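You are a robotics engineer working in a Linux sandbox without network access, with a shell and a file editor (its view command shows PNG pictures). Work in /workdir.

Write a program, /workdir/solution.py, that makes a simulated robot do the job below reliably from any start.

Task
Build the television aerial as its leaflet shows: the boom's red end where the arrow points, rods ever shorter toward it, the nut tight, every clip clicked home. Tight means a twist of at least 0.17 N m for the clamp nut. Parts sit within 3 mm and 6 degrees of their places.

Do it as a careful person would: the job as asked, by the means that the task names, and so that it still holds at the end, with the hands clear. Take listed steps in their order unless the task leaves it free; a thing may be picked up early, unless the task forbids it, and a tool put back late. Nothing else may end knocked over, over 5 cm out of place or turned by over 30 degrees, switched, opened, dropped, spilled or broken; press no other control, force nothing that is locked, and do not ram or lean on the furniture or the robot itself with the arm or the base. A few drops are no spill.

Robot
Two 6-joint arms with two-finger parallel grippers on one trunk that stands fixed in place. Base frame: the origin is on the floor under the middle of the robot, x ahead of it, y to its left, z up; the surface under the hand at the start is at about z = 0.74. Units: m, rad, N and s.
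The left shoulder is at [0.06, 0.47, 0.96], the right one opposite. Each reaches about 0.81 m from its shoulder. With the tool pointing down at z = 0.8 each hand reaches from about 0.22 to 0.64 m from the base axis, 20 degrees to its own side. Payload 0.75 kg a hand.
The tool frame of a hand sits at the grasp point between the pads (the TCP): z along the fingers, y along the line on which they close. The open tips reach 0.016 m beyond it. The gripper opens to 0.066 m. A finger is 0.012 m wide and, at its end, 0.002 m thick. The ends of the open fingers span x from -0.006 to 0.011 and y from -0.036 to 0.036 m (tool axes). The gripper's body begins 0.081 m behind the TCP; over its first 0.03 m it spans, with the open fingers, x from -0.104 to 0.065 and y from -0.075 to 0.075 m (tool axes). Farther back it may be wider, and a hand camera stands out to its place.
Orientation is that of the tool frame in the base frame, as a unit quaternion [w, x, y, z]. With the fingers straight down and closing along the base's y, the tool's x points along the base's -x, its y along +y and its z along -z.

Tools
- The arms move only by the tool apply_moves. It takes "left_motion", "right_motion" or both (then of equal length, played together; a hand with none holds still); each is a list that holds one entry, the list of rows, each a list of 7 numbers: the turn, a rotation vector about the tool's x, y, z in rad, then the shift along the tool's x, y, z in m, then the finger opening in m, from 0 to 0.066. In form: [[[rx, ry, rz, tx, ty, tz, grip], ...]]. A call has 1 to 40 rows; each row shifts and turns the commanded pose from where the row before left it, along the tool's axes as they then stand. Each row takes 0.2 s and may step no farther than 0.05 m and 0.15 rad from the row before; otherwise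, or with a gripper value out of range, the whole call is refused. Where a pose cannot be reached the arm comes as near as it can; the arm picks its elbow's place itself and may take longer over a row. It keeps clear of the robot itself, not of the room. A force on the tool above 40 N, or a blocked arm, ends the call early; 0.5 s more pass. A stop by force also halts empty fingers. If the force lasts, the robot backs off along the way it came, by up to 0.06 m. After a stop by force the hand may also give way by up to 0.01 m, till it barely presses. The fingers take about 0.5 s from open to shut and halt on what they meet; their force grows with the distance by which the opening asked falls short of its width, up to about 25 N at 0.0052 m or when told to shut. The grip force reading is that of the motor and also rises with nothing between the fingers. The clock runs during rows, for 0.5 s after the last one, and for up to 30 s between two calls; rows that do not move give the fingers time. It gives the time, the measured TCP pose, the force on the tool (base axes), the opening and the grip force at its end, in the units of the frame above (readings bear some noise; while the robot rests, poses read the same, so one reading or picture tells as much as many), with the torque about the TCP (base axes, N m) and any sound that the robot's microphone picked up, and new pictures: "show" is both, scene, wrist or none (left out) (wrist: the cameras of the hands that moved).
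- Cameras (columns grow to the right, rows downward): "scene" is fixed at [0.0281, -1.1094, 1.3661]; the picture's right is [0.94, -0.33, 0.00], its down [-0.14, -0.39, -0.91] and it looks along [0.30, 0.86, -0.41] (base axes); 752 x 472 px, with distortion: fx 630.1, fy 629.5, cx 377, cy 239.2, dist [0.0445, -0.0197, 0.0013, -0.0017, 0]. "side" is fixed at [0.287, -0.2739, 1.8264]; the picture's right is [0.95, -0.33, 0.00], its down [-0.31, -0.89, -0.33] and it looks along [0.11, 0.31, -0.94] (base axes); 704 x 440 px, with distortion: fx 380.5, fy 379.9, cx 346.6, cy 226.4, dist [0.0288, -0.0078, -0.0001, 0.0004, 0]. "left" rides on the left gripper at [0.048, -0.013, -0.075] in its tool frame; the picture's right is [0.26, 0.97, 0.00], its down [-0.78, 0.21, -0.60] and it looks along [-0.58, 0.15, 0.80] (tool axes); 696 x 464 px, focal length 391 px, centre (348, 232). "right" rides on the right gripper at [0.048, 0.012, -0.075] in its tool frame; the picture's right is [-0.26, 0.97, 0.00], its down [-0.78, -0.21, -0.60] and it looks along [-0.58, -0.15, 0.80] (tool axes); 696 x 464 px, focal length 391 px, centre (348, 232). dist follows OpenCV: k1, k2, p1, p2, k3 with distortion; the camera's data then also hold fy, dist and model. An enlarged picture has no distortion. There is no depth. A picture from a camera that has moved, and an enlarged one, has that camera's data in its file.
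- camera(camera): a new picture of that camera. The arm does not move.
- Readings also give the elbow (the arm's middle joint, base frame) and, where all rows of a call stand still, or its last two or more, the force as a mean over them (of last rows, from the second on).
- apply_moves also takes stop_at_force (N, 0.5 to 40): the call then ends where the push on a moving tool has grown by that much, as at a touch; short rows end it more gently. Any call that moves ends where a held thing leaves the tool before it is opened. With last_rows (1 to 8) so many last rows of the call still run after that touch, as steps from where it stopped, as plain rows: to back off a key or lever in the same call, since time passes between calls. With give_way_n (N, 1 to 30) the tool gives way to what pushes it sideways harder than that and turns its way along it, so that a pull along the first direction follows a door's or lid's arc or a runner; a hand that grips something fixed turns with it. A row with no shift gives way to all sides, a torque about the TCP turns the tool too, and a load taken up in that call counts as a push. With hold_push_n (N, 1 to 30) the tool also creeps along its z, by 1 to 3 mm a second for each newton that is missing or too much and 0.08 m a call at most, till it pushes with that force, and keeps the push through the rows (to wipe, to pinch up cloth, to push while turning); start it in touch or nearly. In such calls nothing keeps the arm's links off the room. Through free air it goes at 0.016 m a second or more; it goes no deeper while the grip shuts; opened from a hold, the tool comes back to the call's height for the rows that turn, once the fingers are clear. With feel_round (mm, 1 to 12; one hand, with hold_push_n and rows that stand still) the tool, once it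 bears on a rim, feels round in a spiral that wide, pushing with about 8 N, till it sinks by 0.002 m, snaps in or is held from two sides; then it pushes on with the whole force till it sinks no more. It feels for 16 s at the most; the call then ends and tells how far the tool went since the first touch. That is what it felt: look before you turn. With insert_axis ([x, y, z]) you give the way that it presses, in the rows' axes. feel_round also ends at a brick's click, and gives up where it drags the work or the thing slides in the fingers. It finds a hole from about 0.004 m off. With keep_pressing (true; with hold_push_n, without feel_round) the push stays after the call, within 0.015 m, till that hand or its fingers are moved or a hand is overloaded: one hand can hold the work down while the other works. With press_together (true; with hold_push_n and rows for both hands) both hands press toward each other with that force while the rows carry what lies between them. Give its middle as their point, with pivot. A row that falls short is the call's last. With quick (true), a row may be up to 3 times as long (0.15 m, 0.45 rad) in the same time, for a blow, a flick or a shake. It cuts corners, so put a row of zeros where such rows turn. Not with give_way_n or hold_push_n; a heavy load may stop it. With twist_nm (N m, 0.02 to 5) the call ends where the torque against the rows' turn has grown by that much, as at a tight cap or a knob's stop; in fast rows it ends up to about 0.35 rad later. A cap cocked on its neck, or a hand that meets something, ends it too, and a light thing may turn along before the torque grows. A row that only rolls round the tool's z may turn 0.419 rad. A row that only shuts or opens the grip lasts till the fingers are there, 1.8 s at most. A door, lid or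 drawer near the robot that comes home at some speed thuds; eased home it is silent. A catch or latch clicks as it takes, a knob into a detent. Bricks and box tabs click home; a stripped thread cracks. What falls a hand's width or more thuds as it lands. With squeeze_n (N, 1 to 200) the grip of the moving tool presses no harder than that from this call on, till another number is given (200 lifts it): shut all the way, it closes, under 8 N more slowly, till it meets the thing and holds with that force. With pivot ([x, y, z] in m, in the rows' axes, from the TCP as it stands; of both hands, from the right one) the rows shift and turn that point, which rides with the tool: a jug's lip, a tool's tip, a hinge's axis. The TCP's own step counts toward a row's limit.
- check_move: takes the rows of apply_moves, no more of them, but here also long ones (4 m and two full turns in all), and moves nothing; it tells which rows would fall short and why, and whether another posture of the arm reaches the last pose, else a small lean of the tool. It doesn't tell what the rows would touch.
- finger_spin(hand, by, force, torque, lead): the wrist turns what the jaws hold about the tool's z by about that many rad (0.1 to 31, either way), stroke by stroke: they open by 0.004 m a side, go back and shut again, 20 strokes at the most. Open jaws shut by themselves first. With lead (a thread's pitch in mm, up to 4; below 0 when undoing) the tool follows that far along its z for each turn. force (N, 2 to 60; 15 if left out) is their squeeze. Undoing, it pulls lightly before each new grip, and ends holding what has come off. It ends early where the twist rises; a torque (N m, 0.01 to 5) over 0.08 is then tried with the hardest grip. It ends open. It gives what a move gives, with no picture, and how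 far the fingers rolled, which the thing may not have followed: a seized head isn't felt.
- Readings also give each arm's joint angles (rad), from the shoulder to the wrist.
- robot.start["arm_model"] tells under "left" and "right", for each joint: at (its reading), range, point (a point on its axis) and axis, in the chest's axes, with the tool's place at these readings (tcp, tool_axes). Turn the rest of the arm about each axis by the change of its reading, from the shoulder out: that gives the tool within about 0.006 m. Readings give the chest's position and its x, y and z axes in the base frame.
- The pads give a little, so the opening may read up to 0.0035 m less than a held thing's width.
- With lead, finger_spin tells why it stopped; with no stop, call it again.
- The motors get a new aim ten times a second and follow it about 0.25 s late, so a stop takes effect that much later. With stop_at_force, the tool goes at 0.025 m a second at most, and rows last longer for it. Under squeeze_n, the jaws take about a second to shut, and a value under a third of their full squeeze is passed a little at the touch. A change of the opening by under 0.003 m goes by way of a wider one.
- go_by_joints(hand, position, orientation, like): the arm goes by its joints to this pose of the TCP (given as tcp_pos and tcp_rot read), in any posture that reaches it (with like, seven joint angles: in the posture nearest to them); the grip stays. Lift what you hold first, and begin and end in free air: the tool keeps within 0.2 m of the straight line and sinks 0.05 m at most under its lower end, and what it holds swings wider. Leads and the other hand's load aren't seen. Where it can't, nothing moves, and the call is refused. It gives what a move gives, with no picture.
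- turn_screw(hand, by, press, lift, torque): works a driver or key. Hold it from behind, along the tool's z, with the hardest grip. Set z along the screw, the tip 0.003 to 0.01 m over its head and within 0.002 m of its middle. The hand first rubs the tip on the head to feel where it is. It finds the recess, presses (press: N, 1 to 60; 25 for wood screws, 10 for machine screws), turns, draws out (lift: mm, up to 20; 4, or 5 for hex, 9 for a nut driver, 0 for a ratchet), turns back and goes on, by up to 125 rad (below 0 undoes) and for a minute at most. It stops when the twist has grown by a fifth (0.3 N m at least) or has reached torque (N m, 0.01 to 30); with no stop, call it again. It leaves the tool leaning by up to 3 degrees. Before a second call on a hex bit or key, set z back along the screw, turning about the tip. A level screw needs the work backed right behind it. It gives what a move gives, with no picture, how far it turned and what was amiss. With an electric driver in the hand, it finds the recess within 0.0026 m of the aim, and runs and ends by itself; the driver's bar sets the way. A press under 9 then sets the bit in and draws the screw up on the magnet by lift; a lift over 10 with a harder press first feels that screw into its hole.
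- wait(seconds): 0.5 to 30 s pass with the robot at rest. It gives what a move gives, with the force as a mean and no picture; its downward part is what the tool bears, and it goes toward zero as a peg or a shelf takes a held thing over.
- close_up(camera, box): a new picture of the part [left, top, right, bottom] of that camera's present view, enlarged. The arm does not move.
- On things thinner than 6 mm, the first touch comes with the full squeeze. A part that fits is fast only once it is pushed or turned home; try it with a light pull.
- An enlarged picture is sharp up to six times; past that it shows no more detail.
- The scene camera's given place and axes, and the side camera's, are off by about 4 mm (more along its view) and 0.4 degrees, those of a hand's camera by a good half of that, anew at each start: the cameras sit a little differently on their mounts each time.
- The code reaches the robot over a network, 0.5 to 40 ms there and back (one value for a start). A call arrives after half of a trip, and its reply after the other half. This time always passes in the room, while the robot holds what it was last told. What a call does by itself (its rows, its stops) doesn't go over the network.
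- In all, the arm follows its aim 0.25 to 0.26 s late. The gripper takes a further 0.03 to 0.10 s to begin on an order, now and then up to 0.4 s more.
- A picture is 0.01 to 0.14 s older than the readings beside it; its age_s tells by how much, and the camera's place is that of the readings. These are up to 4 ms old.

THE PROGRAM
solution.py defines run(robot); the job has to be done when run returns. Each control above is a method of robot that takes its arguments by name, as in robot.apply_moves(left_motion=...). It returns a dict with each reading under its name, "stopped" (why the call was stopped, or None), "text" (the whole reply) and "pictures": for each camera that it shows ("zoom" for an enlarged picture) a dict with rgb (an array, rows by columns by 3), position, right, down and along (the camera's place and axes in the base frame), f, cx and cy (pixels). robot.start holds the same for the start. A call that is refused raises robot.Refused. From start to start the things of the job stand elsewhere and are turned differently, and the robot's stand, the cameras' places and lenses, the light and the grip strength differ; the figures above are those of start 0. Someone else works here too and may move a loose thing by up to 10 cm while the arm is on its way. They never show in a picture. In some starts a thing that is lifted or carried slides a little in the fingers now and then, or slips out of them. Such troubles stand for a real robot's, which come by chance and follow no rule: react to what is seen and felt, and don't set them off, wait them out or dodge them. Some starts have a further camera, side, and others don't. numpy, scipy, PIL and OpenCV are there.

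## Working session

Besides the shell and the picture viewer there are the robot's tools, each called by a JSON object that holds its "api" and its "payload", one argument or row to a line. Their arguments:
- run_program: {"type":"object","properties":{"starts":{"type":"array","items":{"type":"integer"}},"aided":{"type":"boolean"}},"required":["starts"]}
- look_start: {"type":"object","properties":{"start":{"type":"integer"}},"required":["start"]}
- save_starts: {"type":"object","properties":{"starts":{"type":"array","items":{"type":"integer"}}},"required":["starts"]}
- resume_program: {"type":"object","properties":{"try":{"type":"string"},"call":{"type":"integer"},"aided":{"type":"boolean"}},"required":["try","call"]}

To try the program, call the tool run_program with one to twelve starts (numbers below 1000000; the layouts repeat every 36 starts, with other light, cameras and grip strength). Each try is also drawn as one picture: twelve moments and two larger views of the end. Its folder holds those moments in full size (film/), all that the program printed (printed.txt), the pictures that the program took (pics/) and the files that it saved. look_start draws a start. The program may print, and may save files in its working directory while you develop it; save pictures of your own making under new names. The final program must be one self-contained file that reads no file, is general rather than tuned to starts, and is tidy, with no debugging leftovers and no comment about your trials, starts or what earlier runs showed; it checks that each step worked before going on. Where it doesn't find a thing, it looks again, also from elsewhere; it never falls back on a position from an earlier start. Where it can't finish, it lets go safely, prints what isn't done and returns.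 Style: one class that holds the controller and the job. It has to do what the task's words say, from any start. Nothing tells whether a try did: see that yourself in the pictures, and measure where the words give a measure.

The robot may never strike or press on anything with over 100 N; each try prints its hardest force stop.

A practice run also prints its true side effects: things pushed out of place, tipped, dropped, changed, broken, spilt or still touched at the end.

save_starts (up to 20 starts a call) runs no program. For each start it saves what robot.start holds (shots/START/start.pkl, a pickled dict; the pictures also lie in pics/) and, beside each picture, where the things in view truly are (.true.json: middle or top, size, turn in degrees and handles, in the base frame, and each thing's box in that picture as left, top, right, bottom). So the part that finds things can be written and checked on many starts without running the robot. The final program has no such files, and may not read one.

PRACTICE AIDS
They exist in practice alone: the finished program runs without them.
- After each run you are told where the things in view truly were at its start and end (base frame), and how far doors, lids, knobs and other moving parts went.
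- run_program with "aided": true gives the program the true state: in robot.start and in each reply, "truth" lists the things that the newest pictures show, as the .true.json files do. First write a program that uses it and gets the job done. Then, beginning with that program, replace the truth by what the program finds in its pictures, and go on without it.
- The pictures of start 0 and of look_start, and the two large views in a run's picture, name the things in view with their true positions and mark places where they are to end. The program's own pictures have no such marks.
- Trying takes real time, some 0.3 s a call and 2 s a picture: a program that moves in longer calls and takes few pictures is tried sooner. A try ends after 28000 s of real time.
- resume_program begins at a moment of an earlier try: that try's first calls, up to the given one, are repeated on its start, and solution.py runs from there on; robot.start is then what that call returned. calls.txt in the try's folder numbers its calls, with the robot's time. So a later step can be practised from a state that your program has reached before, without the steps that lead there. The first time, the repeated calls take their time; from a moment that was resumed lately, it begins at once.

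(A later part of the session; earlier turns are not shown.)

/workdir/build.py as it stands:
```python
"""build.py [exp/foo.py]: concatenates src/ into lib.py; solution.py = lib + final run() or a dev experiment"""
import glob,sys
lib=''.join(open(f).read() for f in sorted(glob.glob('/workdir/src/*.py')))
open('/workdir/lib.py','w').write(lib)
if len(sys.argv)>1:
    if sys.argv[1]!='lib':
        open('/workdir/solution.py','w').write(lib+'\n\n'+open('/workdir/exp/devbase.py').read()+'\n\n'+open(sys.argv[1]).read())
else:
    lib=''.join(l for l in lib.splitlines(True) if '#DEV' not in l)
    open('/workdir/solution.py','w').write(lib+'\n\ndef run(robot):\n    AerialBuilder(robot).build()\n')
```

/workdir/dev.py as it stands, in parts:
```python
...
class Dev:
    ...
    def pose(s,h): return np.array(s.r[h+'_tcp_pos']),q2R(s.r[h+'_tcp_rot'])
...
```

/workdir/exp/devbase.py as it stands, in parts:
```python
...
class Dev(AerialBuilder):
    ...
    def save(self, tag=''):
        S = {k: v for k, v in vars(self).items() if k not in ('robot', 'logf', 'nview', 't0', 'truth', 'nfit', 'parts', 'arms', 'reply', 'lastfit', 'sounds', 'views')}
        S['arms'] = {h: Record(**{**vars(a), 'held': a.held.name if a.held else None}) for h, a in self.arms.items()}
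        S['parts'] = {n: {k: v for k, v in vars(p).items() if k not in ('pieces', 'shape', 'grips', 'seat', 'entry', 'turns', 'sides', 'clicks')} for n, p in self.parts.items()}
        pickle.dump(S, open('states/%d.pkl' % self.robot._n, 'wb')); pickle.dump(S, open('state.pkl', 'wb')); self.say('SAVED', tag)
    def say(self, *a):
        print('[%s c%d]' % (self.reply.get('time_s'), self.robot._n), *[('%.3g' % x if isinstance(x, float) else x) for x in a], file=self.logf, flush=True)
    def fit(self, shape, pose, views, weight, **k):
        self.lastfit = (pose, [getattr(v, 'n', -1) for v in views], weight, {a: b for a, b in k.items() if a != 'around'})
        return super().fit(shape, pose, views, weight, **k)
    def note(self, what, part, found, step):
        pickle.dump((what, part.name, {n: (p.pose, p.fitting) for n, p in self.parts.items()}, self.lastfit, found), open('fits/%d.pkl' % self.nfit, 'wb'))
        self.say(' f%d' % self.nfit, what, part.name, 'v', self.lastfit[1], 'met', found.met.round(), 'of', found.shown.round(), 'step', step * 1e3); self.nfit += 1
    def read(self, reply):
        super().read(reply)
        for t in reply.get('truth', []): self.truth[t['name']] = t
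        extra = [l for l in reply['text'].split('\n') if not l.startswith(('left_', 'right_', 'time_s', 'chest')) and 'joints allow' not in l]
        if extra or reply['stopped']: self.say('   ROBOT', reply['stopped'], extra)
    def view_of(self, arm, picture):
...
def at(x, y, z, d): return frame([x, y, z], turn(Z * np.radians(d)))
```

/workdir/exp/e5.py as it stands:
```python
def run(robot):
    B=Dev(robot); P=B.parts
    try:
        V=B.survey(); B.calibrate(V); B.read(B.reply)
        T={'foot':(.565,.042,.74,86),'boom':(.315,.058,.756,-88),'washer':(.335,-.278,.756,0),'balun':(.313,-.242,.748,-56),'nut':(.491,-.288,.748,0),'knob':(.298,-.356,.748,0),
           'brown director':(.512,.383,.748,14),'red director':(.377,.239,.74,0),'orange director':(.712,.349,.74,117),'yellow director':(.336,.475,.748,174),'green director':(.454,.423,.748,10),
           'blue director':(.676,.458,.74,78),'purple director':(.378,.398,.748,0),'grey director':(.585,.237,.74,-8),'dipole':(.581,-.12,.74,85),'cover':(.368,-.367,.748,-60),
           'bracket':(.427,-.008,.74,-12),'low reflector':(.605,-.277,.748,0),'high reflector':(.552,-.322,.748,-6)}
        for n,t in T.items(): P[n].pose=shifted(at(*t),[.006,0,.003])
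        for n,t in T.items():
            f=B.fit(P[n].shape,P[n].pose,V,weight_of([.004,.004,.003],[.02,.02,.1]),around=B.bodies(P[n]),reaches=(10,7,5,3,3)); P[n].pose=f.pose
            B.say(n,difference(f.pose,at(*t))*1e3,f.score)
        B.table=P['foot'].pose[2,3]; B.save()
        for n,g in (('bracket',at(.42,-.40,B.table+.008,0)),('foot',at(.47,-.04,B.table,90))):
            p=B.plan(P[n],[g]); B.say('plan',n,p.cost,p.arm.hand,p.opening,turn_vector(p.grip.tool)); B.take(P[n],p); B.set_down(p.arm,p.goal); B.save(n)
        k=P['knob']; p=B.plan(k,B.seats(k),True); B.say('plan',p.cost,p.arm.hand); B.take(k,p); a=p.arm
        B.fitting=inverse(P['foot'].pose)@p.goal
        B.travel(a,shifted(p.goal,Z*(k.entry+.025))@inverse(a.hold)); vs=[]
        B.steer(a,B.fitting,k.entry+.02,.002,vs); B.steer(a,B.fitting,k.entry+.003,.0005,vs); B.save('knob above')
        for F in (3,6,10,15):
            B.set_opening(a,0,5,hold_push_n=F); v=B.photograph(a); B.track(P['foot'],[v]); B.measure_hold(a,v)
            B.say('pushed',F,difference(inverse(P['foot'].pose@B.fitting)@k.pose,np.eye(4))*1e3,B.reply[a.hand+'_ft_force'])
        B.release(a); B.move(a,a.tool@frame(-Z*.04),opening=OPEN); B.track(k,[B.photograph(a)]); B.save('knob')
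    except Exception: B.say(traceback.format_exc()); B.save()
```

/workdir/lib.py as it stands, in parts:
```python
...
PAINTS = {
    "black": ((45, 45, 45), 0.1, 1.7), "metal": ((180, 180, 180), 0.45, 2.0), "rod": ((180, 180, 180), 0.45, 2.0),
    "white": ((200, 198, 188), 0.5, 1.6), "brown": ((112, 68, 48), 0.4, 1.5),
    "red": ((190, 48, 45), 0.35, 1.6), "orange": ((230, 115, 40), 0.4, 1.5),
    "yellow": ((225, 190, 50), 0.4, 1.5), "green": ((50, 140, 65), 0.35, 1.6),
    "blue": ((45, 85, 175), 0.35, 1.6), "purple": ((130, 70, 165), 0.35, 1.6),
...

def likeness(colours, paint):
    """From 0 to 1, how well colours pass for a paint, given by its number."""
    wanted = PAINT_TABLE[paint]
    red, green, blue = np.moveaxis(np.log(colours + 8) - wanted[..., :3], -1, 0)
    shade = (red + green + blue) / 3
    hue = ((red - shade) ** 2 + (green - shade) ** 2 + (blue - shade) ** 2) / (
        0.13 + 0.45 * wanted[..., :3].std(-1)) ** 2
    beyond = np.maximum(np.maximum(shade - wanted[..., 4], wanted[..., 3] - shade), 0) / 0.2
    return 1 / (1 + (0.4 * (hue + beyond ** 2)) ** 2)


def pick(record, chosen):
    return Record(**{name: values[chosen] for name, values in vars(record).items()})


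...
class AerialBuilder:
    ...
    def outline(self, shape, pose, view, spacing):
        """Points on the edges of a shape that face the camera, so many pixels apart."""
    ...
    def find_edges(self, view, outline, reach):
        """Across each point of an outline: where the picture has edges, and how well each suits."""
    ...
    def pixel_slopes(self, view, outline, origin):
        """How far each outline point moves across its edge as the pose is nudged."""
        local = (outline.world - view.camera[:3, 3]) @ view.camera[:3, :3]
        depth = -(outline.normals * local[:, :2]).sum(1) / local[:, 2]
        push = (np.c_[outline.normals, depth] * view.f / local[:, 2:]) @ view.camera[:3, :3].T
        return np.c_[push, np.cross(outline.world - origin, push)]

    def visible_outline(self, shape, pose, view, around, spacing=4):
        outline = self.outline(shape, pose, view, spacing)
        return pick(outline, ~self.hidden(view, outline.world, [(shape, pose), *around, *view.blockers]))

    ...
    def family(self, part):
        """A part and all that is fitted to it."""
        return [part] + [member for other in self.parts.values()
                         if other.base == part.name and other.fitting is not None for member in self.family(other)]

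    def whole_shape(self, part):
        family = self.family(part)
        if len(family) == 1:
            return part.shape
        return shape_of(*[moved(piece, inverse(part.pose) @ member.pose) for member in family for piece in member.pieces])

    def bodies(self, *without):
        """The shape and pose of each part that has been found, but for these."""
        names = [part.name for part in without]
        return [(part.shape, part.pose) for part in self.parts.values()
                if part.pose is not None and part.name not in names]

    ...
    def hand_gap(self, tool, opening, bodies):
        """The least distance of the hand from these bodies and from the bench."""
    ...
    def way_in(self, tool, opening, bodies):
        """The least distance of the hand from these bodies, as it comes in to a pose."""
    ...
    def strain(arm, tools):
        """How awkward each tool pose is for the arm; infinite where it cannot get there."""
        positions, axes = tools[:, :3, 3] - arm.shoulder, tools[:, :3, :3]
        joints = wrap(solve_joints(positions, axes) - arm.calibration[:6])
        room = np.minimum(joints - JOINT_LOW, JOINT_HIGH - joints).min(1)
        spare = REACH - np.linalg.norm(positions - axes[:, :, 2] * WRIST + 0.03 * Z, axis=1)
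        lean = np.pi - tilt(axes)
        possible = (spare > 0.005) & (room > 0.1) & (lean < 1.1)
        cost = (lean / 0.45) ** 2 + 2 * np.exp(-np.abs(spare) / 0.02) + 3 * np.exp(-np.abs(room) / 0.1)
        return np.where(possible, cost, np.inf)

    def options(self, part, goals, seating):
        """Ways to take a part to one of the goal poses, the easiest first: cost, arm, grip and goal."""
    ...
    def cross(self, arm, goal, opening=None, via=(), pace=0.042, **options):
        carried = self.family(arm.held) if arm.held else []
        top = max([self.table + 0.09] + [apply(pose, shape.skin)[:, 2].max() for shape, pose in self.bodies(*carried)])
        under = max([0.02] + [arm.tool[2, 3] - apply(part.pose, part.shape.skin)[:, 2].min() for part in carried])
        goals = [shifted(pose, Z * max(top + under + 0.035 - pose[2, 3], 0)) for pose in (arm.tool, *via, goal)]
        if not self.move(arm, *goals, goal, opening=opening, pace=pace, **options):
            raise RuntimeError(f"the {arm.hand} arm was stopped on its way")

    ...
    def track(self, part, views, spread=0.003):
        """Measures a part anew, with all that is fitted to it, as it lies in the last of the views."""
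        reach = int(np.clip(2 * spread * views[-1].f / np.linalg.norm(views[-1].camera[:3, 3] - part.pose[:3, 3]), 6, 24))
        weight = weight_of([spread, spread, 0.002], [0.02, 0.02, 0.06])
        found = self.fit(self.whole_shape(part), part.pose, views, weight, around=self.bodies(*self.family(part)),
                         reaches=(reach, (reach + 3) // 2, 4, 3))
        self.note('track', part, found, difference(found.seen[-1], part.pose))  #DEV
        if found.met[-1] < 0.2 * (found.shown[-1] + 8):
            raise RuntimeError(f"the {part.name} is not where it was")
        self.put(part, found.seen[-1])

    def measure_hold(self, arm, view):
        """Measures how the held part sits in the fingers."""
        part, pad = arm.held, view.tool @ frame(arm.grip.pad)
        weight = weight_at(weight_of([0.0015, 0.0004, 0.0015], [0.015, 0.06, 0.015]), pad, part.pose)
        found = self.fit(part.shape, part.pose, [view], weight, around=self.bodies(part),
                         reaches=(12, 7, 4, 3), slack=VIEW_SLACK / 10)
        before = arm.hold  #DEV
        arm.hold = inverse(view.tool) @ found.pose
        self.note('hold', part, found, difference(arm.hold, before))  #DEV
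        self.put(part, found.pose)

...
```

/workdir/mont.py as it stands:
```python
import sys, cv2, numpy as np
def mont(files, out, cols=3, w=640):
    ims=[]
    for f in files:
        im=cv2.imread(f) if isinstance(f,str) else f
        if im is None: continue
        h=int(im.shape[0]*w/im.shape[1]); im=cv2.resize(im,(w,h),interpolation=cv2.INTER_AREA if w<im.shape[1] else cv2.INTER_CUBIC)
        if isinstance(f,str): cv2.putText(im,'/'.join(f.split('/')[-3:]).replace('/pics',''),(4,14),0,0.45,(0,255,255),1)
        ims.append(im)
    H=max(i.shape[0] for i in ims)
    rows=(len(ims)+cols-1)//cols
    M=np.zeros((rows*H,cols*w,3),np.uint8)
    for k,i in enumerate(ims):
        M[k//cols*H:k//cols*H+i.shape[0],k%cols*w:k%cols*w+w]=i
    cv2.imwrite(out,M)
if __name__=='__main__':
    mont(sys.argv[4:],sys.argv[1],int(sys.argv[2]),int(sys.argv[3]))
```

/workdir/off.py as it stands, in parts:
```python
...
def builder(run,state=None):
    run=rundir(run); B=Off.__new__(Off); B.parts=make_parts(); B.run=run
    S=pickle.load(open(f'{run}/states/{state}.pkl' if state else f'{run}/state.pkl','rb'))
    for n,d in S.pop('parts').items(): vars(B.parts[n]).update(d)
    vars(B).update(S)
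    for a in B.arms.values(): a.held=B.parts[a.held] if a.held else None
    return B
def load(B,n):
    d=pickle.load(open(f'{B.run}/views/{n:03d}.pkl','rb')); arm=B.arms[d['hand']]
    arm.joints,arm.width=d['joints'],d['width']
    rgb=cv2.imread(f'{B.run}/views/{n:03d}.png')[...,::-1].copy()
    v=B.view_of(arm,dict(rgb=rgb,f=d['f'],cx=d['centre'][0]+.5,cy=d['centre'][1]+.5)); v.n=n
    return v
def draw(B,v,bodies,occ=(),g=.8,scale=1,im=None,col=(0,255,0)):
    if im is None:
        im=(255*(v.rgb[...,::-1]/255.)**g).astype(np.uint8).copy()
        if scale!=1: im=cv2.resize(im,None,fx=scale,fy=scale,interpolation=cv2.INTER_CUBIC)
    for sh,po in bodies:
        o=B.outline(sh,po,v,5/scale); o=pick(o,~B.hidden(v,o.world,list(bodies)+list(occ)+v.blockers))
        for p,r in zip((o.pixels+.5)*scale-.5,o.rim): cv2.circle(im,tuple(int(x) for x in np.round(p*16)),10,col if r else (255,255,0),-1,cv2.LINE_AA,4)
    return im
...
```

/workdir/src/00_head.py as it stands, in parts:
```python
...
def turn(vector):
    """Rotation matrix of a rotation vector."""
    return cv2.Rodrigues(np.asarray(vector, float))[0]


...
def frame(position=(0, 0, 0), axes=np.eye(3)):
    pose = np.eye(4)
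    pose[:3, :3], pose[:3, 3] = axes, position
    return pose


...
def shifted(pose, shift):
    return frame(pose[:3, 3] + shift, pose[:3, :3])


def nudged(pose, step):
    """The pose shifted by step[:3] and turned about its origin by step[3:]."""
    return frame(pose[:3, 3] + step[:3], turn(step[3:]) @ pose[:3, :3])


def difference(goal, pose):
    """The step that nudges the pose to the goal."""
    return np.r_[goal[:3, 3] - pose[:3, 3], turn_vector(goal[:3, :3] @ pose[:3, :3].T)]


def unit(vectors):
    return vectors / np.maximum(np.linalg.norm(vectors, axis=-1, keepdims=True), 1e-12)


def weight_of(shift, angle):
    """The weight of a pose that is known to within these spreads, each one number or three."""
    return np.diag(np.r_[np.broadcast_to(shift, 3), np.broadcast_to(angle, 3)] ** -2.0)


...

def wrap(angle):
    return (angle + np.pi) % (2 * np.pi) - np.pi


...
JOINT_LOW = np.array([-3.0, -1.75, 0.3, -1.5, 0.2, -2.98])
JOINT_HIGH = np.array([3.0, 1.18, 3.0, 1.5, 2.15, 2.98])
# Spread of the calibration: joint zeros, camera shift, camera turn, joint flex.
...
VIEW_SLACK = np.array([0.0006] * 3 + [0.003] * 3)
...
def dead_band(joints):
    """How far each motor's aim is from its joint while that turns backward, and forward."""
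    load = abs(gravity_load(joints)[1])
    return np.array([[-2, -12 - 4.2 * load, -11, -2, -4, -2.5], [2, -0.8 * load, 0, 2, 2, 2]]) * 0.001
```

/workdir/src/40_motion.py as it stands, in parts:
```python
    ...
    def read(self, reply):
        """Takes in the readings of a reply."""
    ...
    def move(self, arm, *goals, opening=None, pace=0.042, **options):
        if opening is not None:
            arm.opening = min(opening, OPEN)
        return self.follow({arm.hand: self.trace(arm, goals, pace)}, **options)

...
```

{"api": "run_program", "payload": {
  "starts": [0]
}}

```text
start 0: the program ran to its end; ended at 46 s after 21 calls; force stops 0; side effects: none; picture: runs/013_start0/film.png
truly, at the start (base frame, m): aerial foot middle [0.565, 0.042, 0.784], turned 86.0 degrees; aerial boom middle [0.315, 0.055, 0.763], turned -88.0 degrees; washer middle [0.335, -0.278, 0.757], turned -90.0 degrees; balun board middle [0.313, -0.242, 0.756], turned -56.0 degrees; clamp nut middle [0.491, -0.288, 0.756], turned 9.0 degrees; gain knob middle [0.298, -0.356, 0.756], turned 52.0 degrees; brown director middle [0.512, 0.383, 0.758], turned 14.0 degrees; red director middle [0.377, 0.239, 0.75], turned 0.0 degrees; orange director middle [0.712, 0.349, 0.75], turned 117.0 degrees; yellow director middle [0.336, 0.475, 0.758], turned 174.0 degrees; green director middle [0.454, 0.423, 0.758], turned 10.0 degrees; blue director middle [0.676, 0.458, 0.75], turned 78.0 degrees; purple director middle [0.378, 0.398, 0.758], turned 0.0 degrees; grey director middle [0.585, 0.237, 0.75], turned -8.0 degrees; folded dipole middle [0.581, -0.12, 0.75], turned 85.0 degrees; dipole cover middle [0.368, -0.367, 0.758], turned -60.0 degrees
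truly, at the end (base frame, m): aerial foot middle [0.565, 0.042, 0.784], turned 86.0 degrees; aerial boom middle [0.315, 0.055, 0.763], turned -88.0 degrees; washer middle [0.335, -0.278, 0.757], turned -90.0 degrees; balun board middle [0.313, -0.242, 0.756], turned -56.0 degrees; clamp nut middle [0.491, -0.288, 0.756], turned 9.0 degrees; gain knob middle [0.298, -0.356, 0.756], turned 52.0 degrees; brown director middle [0.512, 0.383, 0.758], turned 14.0 degrees; red director middle [0.377, 0.239, 0.75], turned 0.0 degrees; orange director middle [0.712, 0.349, 0.75], turned 117.0 degrees; yellow director middle [0.336, 0.475, 0.758], turned 174.0 degrees; green director middle [0.454, 0.423, 0.758], turned 10.0 degrees; blue director middle [0.676, 0.458, 0.75], turned 78.0 degrees; purple director middle [0.378, 0.398, 0.758], turned 0.0 degrees; grey director middle [0.585, 0.237, 0.75], turned -8.0 degrees; folded dipole middle [0.581, -0.12, 0.75], turned 85.0 degrees; dipole cover middle [0.368, -0.367, 0.758], turned -60.0 degrees
```

```bash
cd /workdir && cat runs/013_start0/log.txt | cut -c1-220
```

```text
[20.4 c9] hand left [101.8 101.   97.2] [-0.7  1.   1.6 -2.8  5.  -0.8] 0.613
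[20.4 c9] hand right [102.6 100.8  96.6] [ 2.1 -1.3 -2.7  4.6  3.8  1.4] 0.629
[20.4 c9] calibrated 594 0.297
[20.4 c9] foot [ 6.2  0.3  1.5  2.7 -1.3 11.9] 0.692
[20.4 c9] boom [   6.3   -0.1   -0.1    7.6 -130.6   10.8] 0.823
[20.4 c9] washer [ 5.8 -1.2 -0.5 -0.   0.3 -2.8] 0.688
[20.4 c9] balun [ 5.4 -1.5 -1.4 -2.2  2.9  8.6] 0.369
[20.4 c9] nut [  6.6  -1.   -1.8   0.3  -1.5 -11. ] 0.603
[20.4 c9] knob [ 6.5 -0.3  1.3 -4.1 -3.2 -9. ] 0.731
[20.4 c9] brown director [  5.8   0.8  -2.   11.  -12.3  11.9] 0.401
[20.4 c9] red director [  4.7   0.4  -1.4  -5.6 -10.1   2.1] 0.529
[20.4 c9] orange director [ 4.6  0.9 -1.1 -1.2 -0.3  0.3] 0.456
[20.4 c9] yellow director [ 4.7  0.1 -0.4  1.   0.  -1.2] 0.493
[20.4 c9] green director [ 5.4  0.2 -1.   4.   4.3  1.9] 0.388
[20.4 c9] blue director [ 5.6  0.7 -1.6 11.2 -0.8 -1.1] 0.522
[20.4 c9] purple director [  5.5   0.3  -0.8  -2.3 -10.6   6.7] 0.456
[20.4 c9] grey director [  5.3   0.1  -1.7  -0.9 -13.1  -0.4] 0.491
[20.4 c9] dipole [ 5.4 -0.6 -1.5 -1.  -8.1 14.7] 0.627
[20.4 c9] cover [  6.1  -1.   -0.5 -16.3   3.4   4.7] 0.708
[20.4 c9] bracket [ 6.  -1.  -1.1 -0.8 -1.2 -1.7] 0.707
[20.4 c9] low reflector [  6.4  -1.5  -1.9   3.3 -18.6   3.9] 0.456
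[20.4 c9] high reflector [  6.6  -1.6  -1.7   9.1 -10.2  -1.9] 0.552
[20.4 c9] SAVED 
[20.4 c9] plan bracket 2.09 right 0.0337 [-2.1 -2.1 -0.3]
[30.7 c11]  f0 track bracket v [16] met [235.] of [297.] step [-0.8  0.1  0.4  9.4  1.   0.5]
[32.1 c12]  f1 track bracket v [16, 17] met [242. 283.] of [302. 397.] step [ 0.3 -0.5  0.2 -9.2 -0.6  4.9]
[33.1 c13]    settle [ 0.1  1.3 -6.3] [-3.7 -0.3  1.9]
[33.8 c14]    settle [-0.6 -0.7 -0.1] [ 2.7  4.2 -0.5]
[34.9 c15] gripped bracket 15.1 15.7 25.5
[34.9 c15]    off [-2.1 -0.9  0.1  5.8  0.2  1.2]
[36.2 c16]  f2 hold bracket v [18] met [246.] of [393.] step [ 0.2 -1.5 -0.9 27.3 -4.9 12.6]
[42.1 c18]    settle [ 0.  -0.8 -3.2] [-2.2 -3.1 -3.5]
[42.9 c19]    settle [-0.7  0.   0.3] [-1.6  0.4  0.8]
[46.1 c22]  f3 track bracket v [19] met [190.] of [286.] step [ 0.5  0.7 -8.7  5.1 -2.8  4.1]
[46.1 c22] SAVED bracket
[46.1 c22] Traceback (most recent call last):
  File "solution.py", line 1141, in run
    p=B.plan(P[n],[g]); B.say('plan',n,p.cost,p.arm.hand,p.opening,turn_vector(p.grip.tool)); B.take(P[n],p); B.set_down(p.arm,p.goal); B.save(n)
                                       ^^^^^^
AttributeError: 'NoneType' object has no attribute 'cost'

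[46.1 c22] SAVED 
```

```bash
cd /workdir && cat > t1.py <<'EOF'
from off import *
B=builder('013'); P=B.parts; f=P['foot']; g=frame([.47,-.04,B.table],turn(Z*np.pi/2))
o=B.options(f,[g],False); print(len(o))
for c,a,i,_ in o[:6]:
    gr=pick(f.grips,i); t=f.pose@gr.tool
    print(c,a.hand,t[:3,2],B.hand_gap(t,gr.width+.004,[(f.shape,f.pose)]),B.way_in(t,gr.width+.008,B.bodies(f)),B.way_in(g@gr.tool,gr.width+.008,B.bodies(f)))
V=[load(B,n) for n in range(16)]
b=P['boom']
ims=[draw(B,v,[(b.shape,b.pose)],scale=2) for v in V if len(B.outline(b.shape,b.pose,v,5).edge)>150]
mont(ims[:4],'tmp/m.png',2,900)
EOF
python3 t1.py
```

```text
0
```

View /workdir/tmp/m.png

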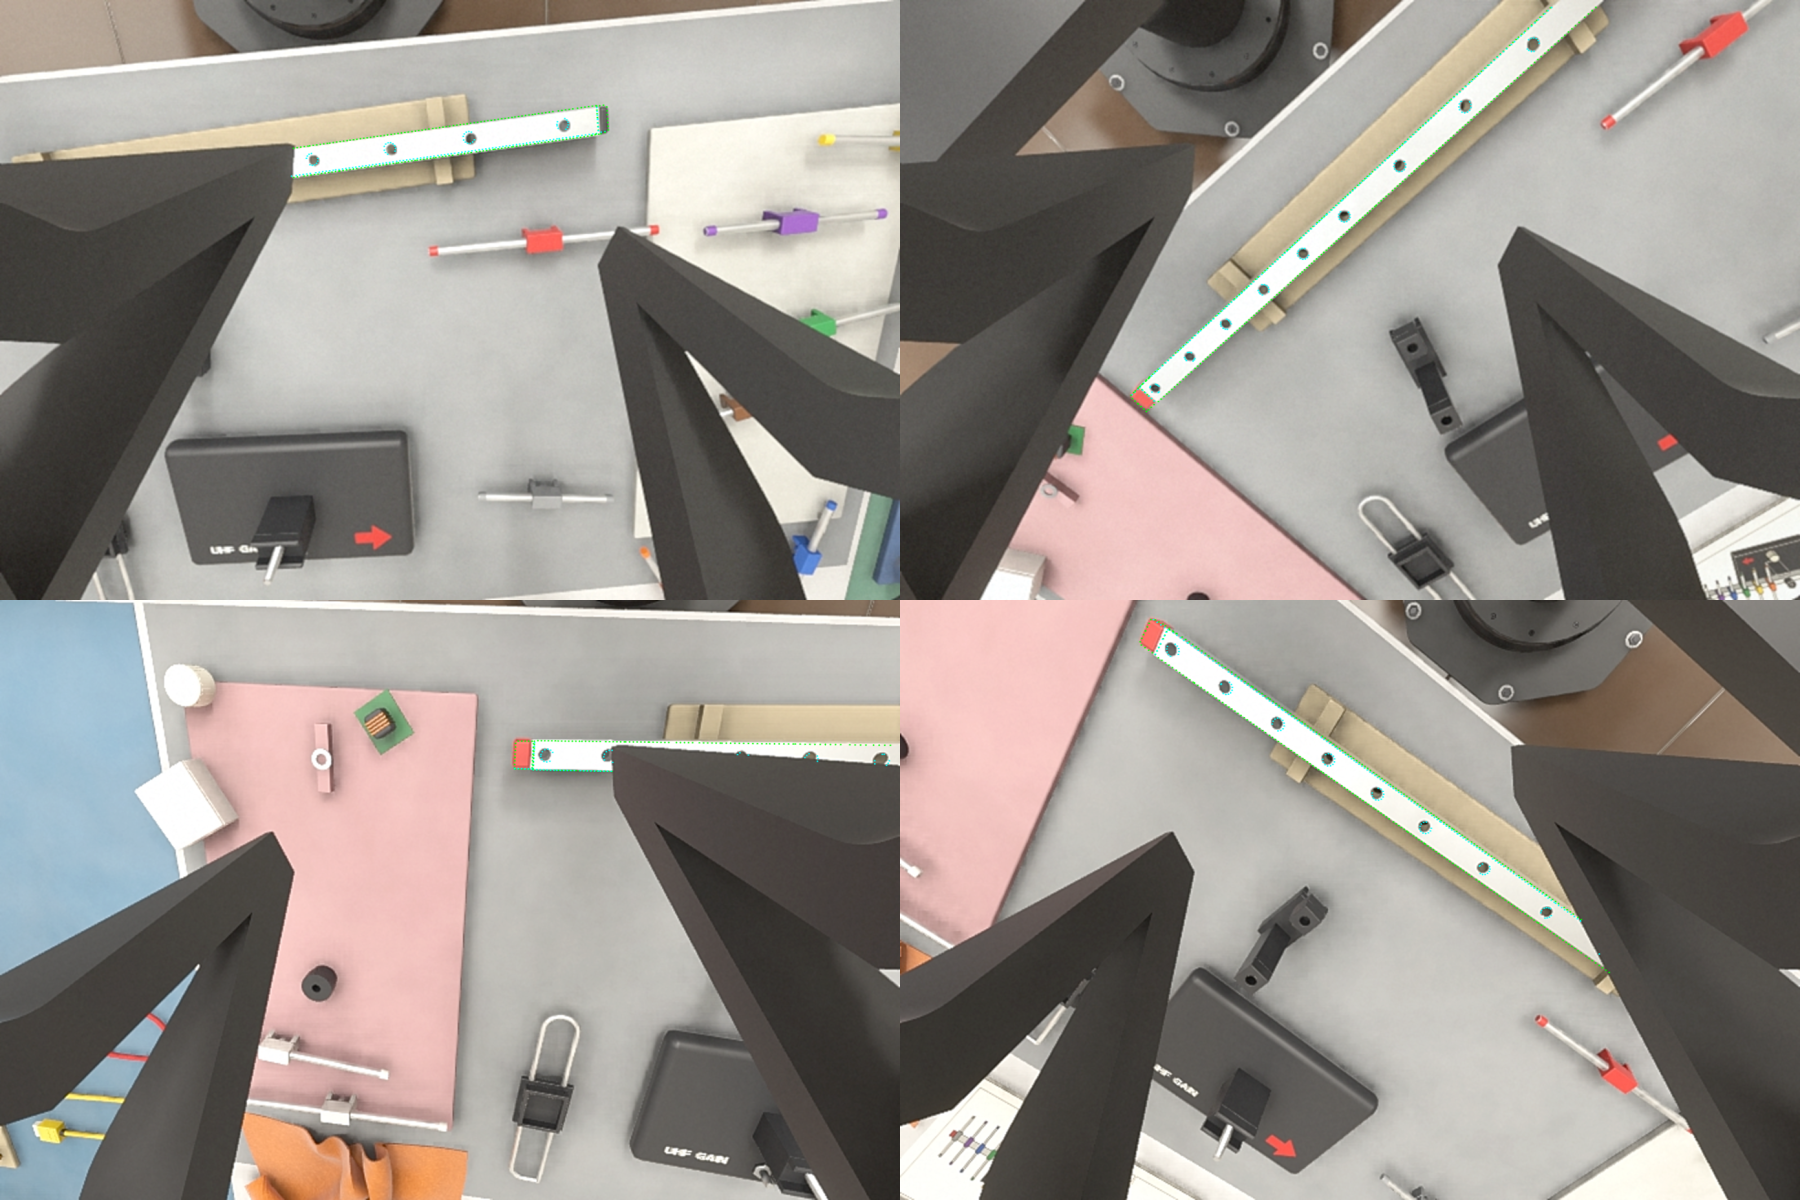

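```bash
cd /workdir && python3 - <<'EOF'
import pickle
s=pickle.load(open('shots/0/start.pkl','rb')); print(s['arm_model']['right']['range'])
EOF
cat > ed.py <<'EOF'
def sub(f,a,b,n=1):
    f='/workdir/src/'+f if '/' not in f else f
    import glob; f=glob.glob(f+'*')[0] if not f.endswith('.py') else f
    s=open(f).read(); assert s.count(a)>=1,(f,a); open(f,'w').write(s.replace(a,b) if n==0 else s.replace(a,b,n))
def between(f,a,b,new):
    import glob; f=glob.glob('/workdir/src/'+f+'*')[0]; s=open(f).read(); i=s.index(a); j=s.index(b,i) if b else len(s)
    open(f,'w').write(s[:i]+new+s[j:])
EOF
python3 - <<'EOF'
from ed import *
sub('00','JOINT_HIGH = np.array([3.0, 1.18,','JOINT_HIGH = np.array([3.0, 1.23,')
sub('60','(room > 0.1)','(room > 0.04)')
sub('60','3 * np.exp(-np.abs(room) / 0.1)','3 * np.exp(-np.abs(room) / 0.07)')
between('55','    def fit(self',None,'''    def fit(self, shape, pose, views, weight, around=(), reaches=(9, 5, 3), slack=VIEW_SLACK):
        """The pose at which a shape's edges best meet those in the views; the weight is that of the first pose.

        Each view may differ from the common pose by its slack, and show the shape a little swollen by glare."""
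        prior, own, slack = pose, np.zeros((len(views), 7)), np.r_[slack, GLARE] ** 2
        for reach in reaches:
            evidence = []
            for index, view in enumerate(views):
                outline = self.visible_outline(shape, nudged(pose, own[index, :6]), view, around, max(reach * 0.6, 3))
                if len(outline.edge) > 2:
                    slopes = np.c_[self.pixel_slopes(view, outline, pose[:3, 3]), outline.rim]
                    offsets, merit = self.find_edges(view, outline, reach)
                    evidence.append((index, outline, slopes, offsets + slopes[:, :6] @ own[index, :6, None], merit))
            step, total = np.zeros(7), weight
            for share in (0.7, 0.55, 0.4, 0.3, 0.25):
                width, total, pull, each = max(share * reach, 0.8), weight, weight @ difference(prior, pose), []
                for index, outline, slopes, offsets, merit in evidence:
                    votes = merit * np.exp(-0.5 * ((offsets - (slopes @ (step + own[index]))[:, None]) / width) ** 2)
                    weighted = slopes.T * PAINT_TRUST[outline.paint] / (votes.sum(1) + 0.15) / (0.8 + width) ** 2
                    stiffness, force = weighted * votes.sum(1) @ slopes, weighted @ (votes * offsets).sum(1)
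                    soften = np.linalg.inv(np.eye(7) + stiffness * slack)
                    each.append((index, soften @ stiffness, soften @ force))
                    total, pull = total + each[-1][1][:6, :6], pull + each[-1][2][:6]
                step[:6] = np.linalg.solve(total, pull)
                for index, stiffness, force in each:
                    own[index] = slack * (force - stiffness @ step)
            pose = nudged(pose, step[:6])
        met, shown = np.zeros((2, len(views)))
        for index, outline, slopes, offsets, merit in evidence:
            best = (merit * np.exp(-0.5 * (offsets - (slopes @ (step + own[index]))[:, None]) ** 2)).max(1)
            worth = np.where(outline.rim | outline.flat, 1, 0.4) * np.sqrt(PAINT_TRUST[outline.paint])
            met[index], shown[index] = best @ worth, worth.sum()
        return Record(pose=pose, weight=total, seen=[nudged(pose, step[:6]) for step in own], met=met, shown=shown,
                      score=met.sum() / (shown.sum() + 8))
''')
sub('05','''

def likeness(''','''# Highlights on the polished rods pass for edges, so these count for less.
PAINT_TRUST = np.array([0.2 if paint == "rod" else 1 for paint in PAINTS])
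GLARE = 0.4


def likeness(''')
EOF
python3 build.py lib; cat >> t1.py <<'EOF'
p0=frame([.321,.058,.759],turn(Z*np.radians(-88)))
f=B.fit(b.shape,p0,V,weight_of([.004,.004,.003],[.02,.02,.1]),around=B.bodies(b),reaches=(10,7,5,3,3)); print(difference(f.pose,p0)*1e3,f.score)
EOF
python3 t1.py
```

```text
[[-3.05433, 3.05433], [-1.81514, 1.22173], [0.0, 0.0], [0.03491, 3.10669], [-3.05433, 3.05433], [-1.8326, 2.19911], [-3.05433, 3.05433]]
12
6.009815957838349 left [ 0.61 -0.03 -0.79] 0.0019999999999999983 0.03 0.02874346367132269
6.284983021674954 left [ 0.61 -0.03 -0.79] 0.001999999999999988 0.03 0.03
6.319172382718332 left [ 0.5  -0.03 -0.87] 0.0020000000000000087 0.03 0.03
7.243236628764748 left [ 0.71 -0.04 -0.71] 0.0019999999999999983 0.03 0.013222817470117512
7.252813395962771 left [ 0.5  -0.03 -0.87] 0.0020000000000000018 0.03 0.03
7.341593145182099 left [ 0.71 -0.04 -0.71] 0.0020000000000000018 0.03 0.03
[   0.03   -0.08   -2.81    6.03 -104.29   10.32] 0.8427661940811665
```

```bash
cd /workdir && python3 - <<'EOF'
from ed import *
sub('00','JOINT_HIGH = np.array([3.0, 1.23,','JOINT_HIGH = np.array([3.0, 1.21,')
sub('00','''def wrap(angle):''','''def lean_of(pose):
    """The turn that would bring the pose's steepest axis upright."""
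    steepest = np.argmax(np.abs(pose[2, :3]))
    axis = pose[:3, steepest] * np.sign(pose[2, steepest])
    return unit(np.cross(axis, Z)) * np.arccos(min(axis[2], 1))


def wrap(angle):''')
between('70','        weight = weight_of([spread, spread, 0.002]','        self.note(','''        lean = lean_of(part.pose)
        level = np.linalg.norm(lean) < 0.06
        weight = weight_of([spread, spread, 0.002], [0.004, 0.004, 0.06] if level else [0.03, 0.03, 0.06])
        found = self.fit(self.whole_shape(part), nudged(part.pose, np.r_[0, 0, 0, lean * level]), views, weight,
                         self.bodies(*self.family(part)), (reach, (reach + 3) // 2, 4, 3))
''')
sub('70','[0.015, 0.06, 0.015]','[0.01, 0.06, 0.01]')
sub('exp/devbase.py','''    def fit(self, shape, pose, views, weight, **k):
        self.lastfit = (pose, [getattr(v, 'n', -1) for v in views], weight, {a: b for a, b in k.items() if a != 'around'})
        return super().fit(shape, pose, views, weight, **k)''','''    def fit(self, shape, pose, views, weight, around=(), reaches=(9, 5, 3), slack=VIEW_SLACK):
        self.lastfit = (pose, [getattr(v, 'n', -1) for v in views], weight, reaches, slack)
        return super().fit(shape, pose, views, weight, around, reaches, slack)''')
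sub('exp/e5.py',"[.02,.02,.1]","[.003,.003,.1]")
sub('exp/e5.py',"            B.say(n,difference(f.pose,at(*t))*1e3,f.score)\n","")
sub('exp/e5.py',"at(.42,-.40,B.table+.008,0)","at(.43,-.33,B.table+.008,0)")
sub('exp/e5.py',"at(.47,-.04,B.table,90)","at(.47,-.03,B.table,90)")
EOF
python3 build.py exp/e5.py
```

```text
(no output)
```

{"api": "run_program", "payload": {
  "starts": [0]
}}

```text
start 0: the program ran to its end; ended at 67 s after 29 calls; force stops 1, the hardest at 40 N; side effects: aerial foot is still touched; picture: runs/014_start0/film.png
truly, at the start (base frame, m): aerial foot middle [0.565, 0.042, 0.784], turned 86.0 degrees; aerial boom middle [0.315, 0.055, 0.763], turned -88.0 degrees; washer middle [0.335, -0.278, 0.757], turned -90.0 degrees; balun board middle [0.313, -0.242, 0.756], turned -56.0 degrees; clamp nut middle [0.491, -0.288, 0.756], turned 9.0 degrees; gain knob middle [0.298, -0.356, 0.756], turned 52.0 degrees; brown director middle [0.512, 0.383, 0.758], turned 14.0 degrees; red director middle [0.377, 0.239, 0.75], turned 0.0 degrees; orange director middle [0.712, 0.349, 0.75], turned 117.0 degrees; yellow director middle [0.336, 0.475, 0.758], turned 174.0 degrees; green director middle [0.454, 0.423, 0.758], turned 10.0 degrees; blue director middle [0.676, 0.458, 0.75], turned 78.0 degrees; purple director middle [0.378, 0.398, 0.758], turned 0.0 degrees; grey director middle [0.585, 0.237, 0.75], turned -8.0 degrees; folded dipole middle [0.581, -0.12, 0.75], turned 85.0 degrees; dipole cover middle [0.368, -0.367, 0.758], turned -60.0 degrees
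truly, at the end (base frame, m): aerial foot middle [0.551, 0.054, 0.79], turned 87.0 degrees; aerial boom middle [0.315, 0.055, 0.763], turned -88.0 degrees; washer middle [0.335, -0.278, 0.757], turned -90.0 degrees; balun board middle [0.313, -0.242, 0.756], turned -56.0 degrees; clamp nut middle [0.491, -0.288, 0.756], turned 9.0 degrees; gain knob middle [0.298, -0.356, 0.756], turned 52.0 degrees; brown director middle [0.512, 0.383, 0.758], turned 14.0 degrees; red director middle [0.377, 0.239, 0.75], turned 0.0 degrees; orange director middle [0.712, 0.349, 0.75], turned 117.0 degrees; yellow director middle [0.336, 0.475, 0.758], turned 174.0 degrees; green director middle [0.454, 0.423, 0.758], turned 10.0 degrees; blue director middle [0.676, 0.458, 0.75], turned 78.0 degrees; purple director middle [0.378, 0.398, 0.758], turned 0.0 degrees; grey director middle [0.585, 0.237, 0.75], turned -8.0 degrees; folded dipole middle [0.581, -0.12, 0.75], turned 85.0 degrees; dipole cover middle [0.368, -0.367, 0.758], turned -60.0 degrees
```

```bash
cd /workdir && cat runs/014_start0/log.txt | cut -c1-260 | tail -n +5
```

```text
[20.3 c9] plan bracket 1.61 right 0.041 [ 3.1 -0.   0.2]
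[33.0 c11]  f0 track bracket v [16] met [249.] of [340.] step [-0.7 -0.1 -0.7  4.   0.5  1.4]
[34.4 c12]  f1 track bracket v [16, 17] met [241. 387.] of [341. 572.] step [ 0.5 -0.1  1.7  3.5 -6.9  2.6]
[35.5 c13]    settle [ 0.9 -0.8 -7.5] [-5.   4.3 -0.9]
[36.2 c14]    settle [-0.4 -0.9 -0.8] [-3.4 -0.4  0.9]
[37.3 c15] gripped bracket 22.3 23 25
[37.3 c15]    off [-0.4  1.   0.4 -3.3  0.9 -1.5]
[38.8 c16]  f2 hold bracket v [18] met [408.] of [698.] step [ 0.2  0.  -0.2 -8.4 -6.   0. ]
[44.3 c18]    settle [-0.4 -0.1 -4.4] [-1.5  3.8  2. ]
[45.0 c19]    settle [0.4 0.8 0.3] [ 0.  -1.3  3.2]
[48.2 c22]  f3 track bracket v [19] met [273.] of [376.] step [ 0.5 -0.1 -1.9  4.3 -2.7 -7.5]
[48.2 c22] SAVED bracket
[48.2 c22] plan foot 5.74 left 0.05 [ 1.9 -1.9  0.5]
[60.2 c24]  f4 track foot v [20] met [373.] of [551.] step [-0.4 -1.  -0.2 -3.5  4.3 -2.6]
[61.5 c25]  f5 track foot v [20, 21] met [367. 427.] of [547. 701.] step [-0.2  0.1  0.2 -0.1 -6.9 -2.4]
[62.5 c26]    settle [ 3.4 -0.2 -4.9] [-0.7 -2.3 -4.1]
[63.3 c27]    settle [ 0.8 -0.6  0.6] [ 0.  -0.4  1.1]
[64.4 c28] gripped foot 31.7 32 25
[64.4 c28]    off [ 0.2  0.2 -0.4 -0.   1.4 -1.2]
[65.7 c29]  f6 hold foot v [22] met [512.] of [801.] step [  1.8   0.9   0.8 -21.6  45.7  -9.6]
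[66.9 c30]    ROBOT stopped in row 4 (left hand): the force on the tool passed its limit at 40 N (the readings are from after the stop); the commanded pose is now the measured one ['stops so far: 1, the hardest at 40 N', 'stopped in row 4 (left hand): the forc
[66.9 c30] Traceback (most recent call last):
  File "solution.py", line 1151, in run
    p=B.plan(P[n],[g]); B.say('plan',n,p.cost,p.arm.hand,p.opening,turn_vector(p.grip.tool)); B.take(P[n],p); B.set_down(p.arm,p.goal); B.save(n)
                                                                                                              ~~~~~~~~~~^^^^^^^^^^^^^^
  File "solution.py", line 1075, in set_down
    self.travel(arm, shifted(goal @ inverse(arm.hold), 0.025 * Z), pace=0.03)
    ~~~~~~~~~~~^^^^^^^^^^^^^^^^^^^^^^^^^^^^^^^^^^^^^^^^^^^^^^^^^^^^^^^^^^^^^^
  File "solution.py", line 1003, in travel
    self.cross(arm, goal, opening, via, pace, **options)
    ~~~~~~~~~~^^^^^^^^^^^^^^^^^^^^^^^^^^^^^^^^^^^^^^^^^^
  File "solution.py", line 1011, in cross
    raise RuntimeError(f"the {arm.hand} arm was stopped on its way")
RuntimeError: the left arm was stopped on its way

[66.9 c30] SAVED 
```

```bash
cd /workdir && python3 - <<'EOF'
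from ed import *
sub('exp/devbase.py',"""        for t in reply.get('truth', [])""","""        with open('readings.txt', 'a') as f:
            for h, a in self.arms.items():
                if not a.parked: print('c%d' % self.robot._n, reply['time_s'], h[0], a.tool[:3, 3] * 1e3, 'F', np.array(reply[h + '_ft_force']), 'T', np.array(reply[h + '_wrist_torque']) * 100, 'q', np.degrees(a.joints), 'w %.1f %.0f' % (a.width * 1e3, reply[h + '_finger_force']), file=f)
        for t in reply.get('truth', [])""")
sub('exp/devbase.py',"self.say('   ROBOT', reply['stopped'], extra)","self.say('   ROBOT', [l for l in extra if not l.startswith('stops so far')] or reply['stopped'])")
EOF
cat > exp/e6.py <<'EOF'
def run(robot):
    B=Dev(robot,'/workdir/runs/014_start0/states/22.pkl'); P=B.parts; a=B.arms['left']; a.parked=False; a.slack=dead_band(a.joints)[1]; a.opening=0
    B.arms['right'].parked=True
    try:
        for i in range(8):
            z=a.tool[2,3]; B.move(a,shifted(a.tool,Z*.008),pace=.004,touching=True); B.say('dz',(a.tool[2,3]-z)*1e3,a.slack*1e3)
        for i in range(6):
            B.move(a,shifted(a.tool,np.array([-.015,.01,0])),pace=.006,touching=True); B.say('back',a.slack*1e3)
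        for i in range(6):
            z=a.tool[2,3]; B.move(a,shifted(a.tool,Z*.008),pace=.004,touching=True); B.say('dz',(a.tool[2,3]-z)*1e3,a.slack*1e3)
    except Exception: B.say(traceback.format_exc()); B.save()
EOF
python3 build.py exp/e6.py; tail -8 runs/014_start0/calls.txt
```

```text
22 54.2 s apply_moves
23 60.2 s apply_moves
24 61.5 s apply_moves
25 62.5 s apply_moves
26 63.3 s apply_moves
27 64.4 s apply_moves
28 65.7 s apply_moves
29 66.9 s apply_moves
```

View /workdir/runs/014_start0/film.png

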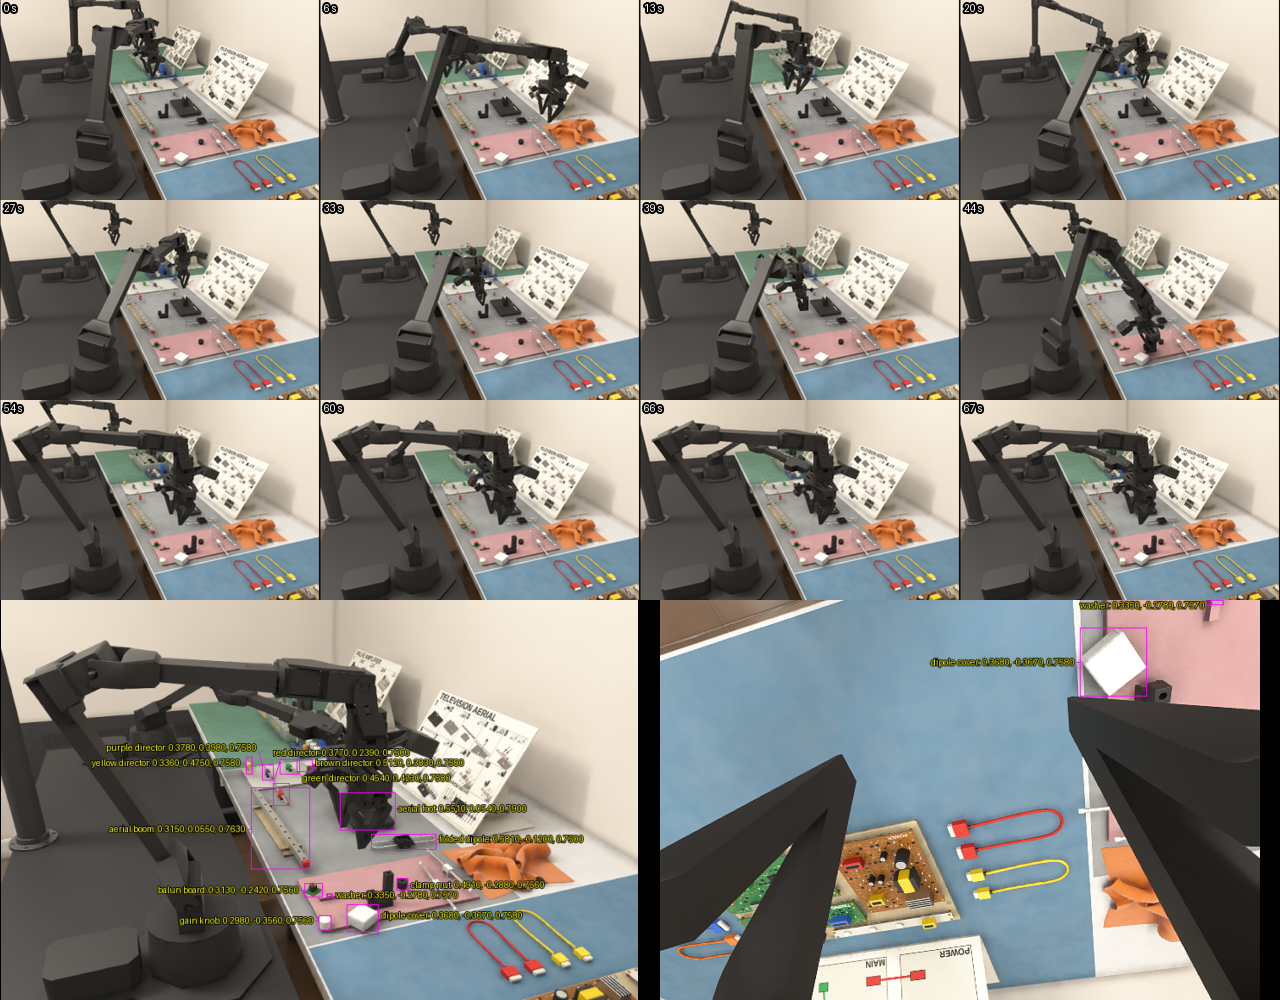

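{"api": "resume_program", "payload": {
  "try": "014_start0",
  "call": 27
}}

```text
start 0: the program ran to its end; ended at 86 s after 20 calls; force stops 0; side effects: aerial foot is still touched; picture: runs/015_start0/film.png
truly, at the start (base frame, m): aerial foot middle [0.565, 0.042, 0.784], turned 86.0 degrees; aerial boom middle [0.315, 0.055, 0.763], turned -88.0 degrees; washer middle [0.335, -0.278, 0.757], turned -90.0 degrees; balun board middle [0.313, -0.242, 0.756], turned -56.0 degrees; clamp nut middle [0.491, -0.288, 0.756], turned 9.0 degrees; gain knob middle [0.298, -0.356, 0.756], turned 52.0 degrees; brown director middle [0.512, 0.383, 0.758], turned 14.0 degrees; red director middle [0.377, 0.239, 0.75], turned 0.0 degrees; orange director middle [0.712, 0.349, 0.75], turned 117.0 degrees; yellow director middle [0.336, 0.475, 0.758], turned 174.0 degrees; green director middle [0.454, 0.423, 0.758], turned 10.0 degrees; blue director middle [0.676, 0.458, 0.75], turned 78.0 degrees; purple director middle [0.378, 0.398, 0.758], turned 0.0 degrees; grey director middle [0.585, 0.237, 0.75], turned -8.0 degrees; folded dipole middle [0.581, -0.12, 0.75], turned 85.0 degrees; dipole cover middle [0.368, -0.367, 0.758], turned -60.0 degrees
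truly, at the end (base frame, m): aerial foot middle [0.478, 0.079, 0.784], turned 80.0 degrees; aerial boom middle [0.315, 0.055, 0.763], turned -88.0 degrees; washer middle [0.335, -0.278, 0.757], turned -90.0 degrees; balun board middle [0.313, -0.242, 0.756], turned -56.0 degrees; clamp nut middle [0.491, -0.288, 0.756], turned 9.0 degrees; gain knob middle [0.298, -0.356, 0.756], turned 52.0 degrees; brown director middle [0.512, 0.383, 0.758], turned 14.0 degrees; red director middle [0.377, 0.239, 0.75], turned 0.0 degrees; orange director middle [0.712, 0.349, 0.75], turned 117.0 degrees; yellow director middle [0.336, 0.475, 0.758], turned 174.0 degrees; green director middle [0.454, 0.423, 0.758], turned 10.0 degrees; blue director middle [0.676, 0.458, 0.75], turned 78.0 degrees; purple director middle [0.378, 0.398, 0.758], turned 0.0 degrees; grey director middle [0.585, 0.237, 0.75], turned -8.0 degrees; folded dipole middle [0.581, -0.12, 0.75], turned 85.0 degrees; dipole cover middle [0.368, -0.367, 0.758], turned -60.0 degrees
```

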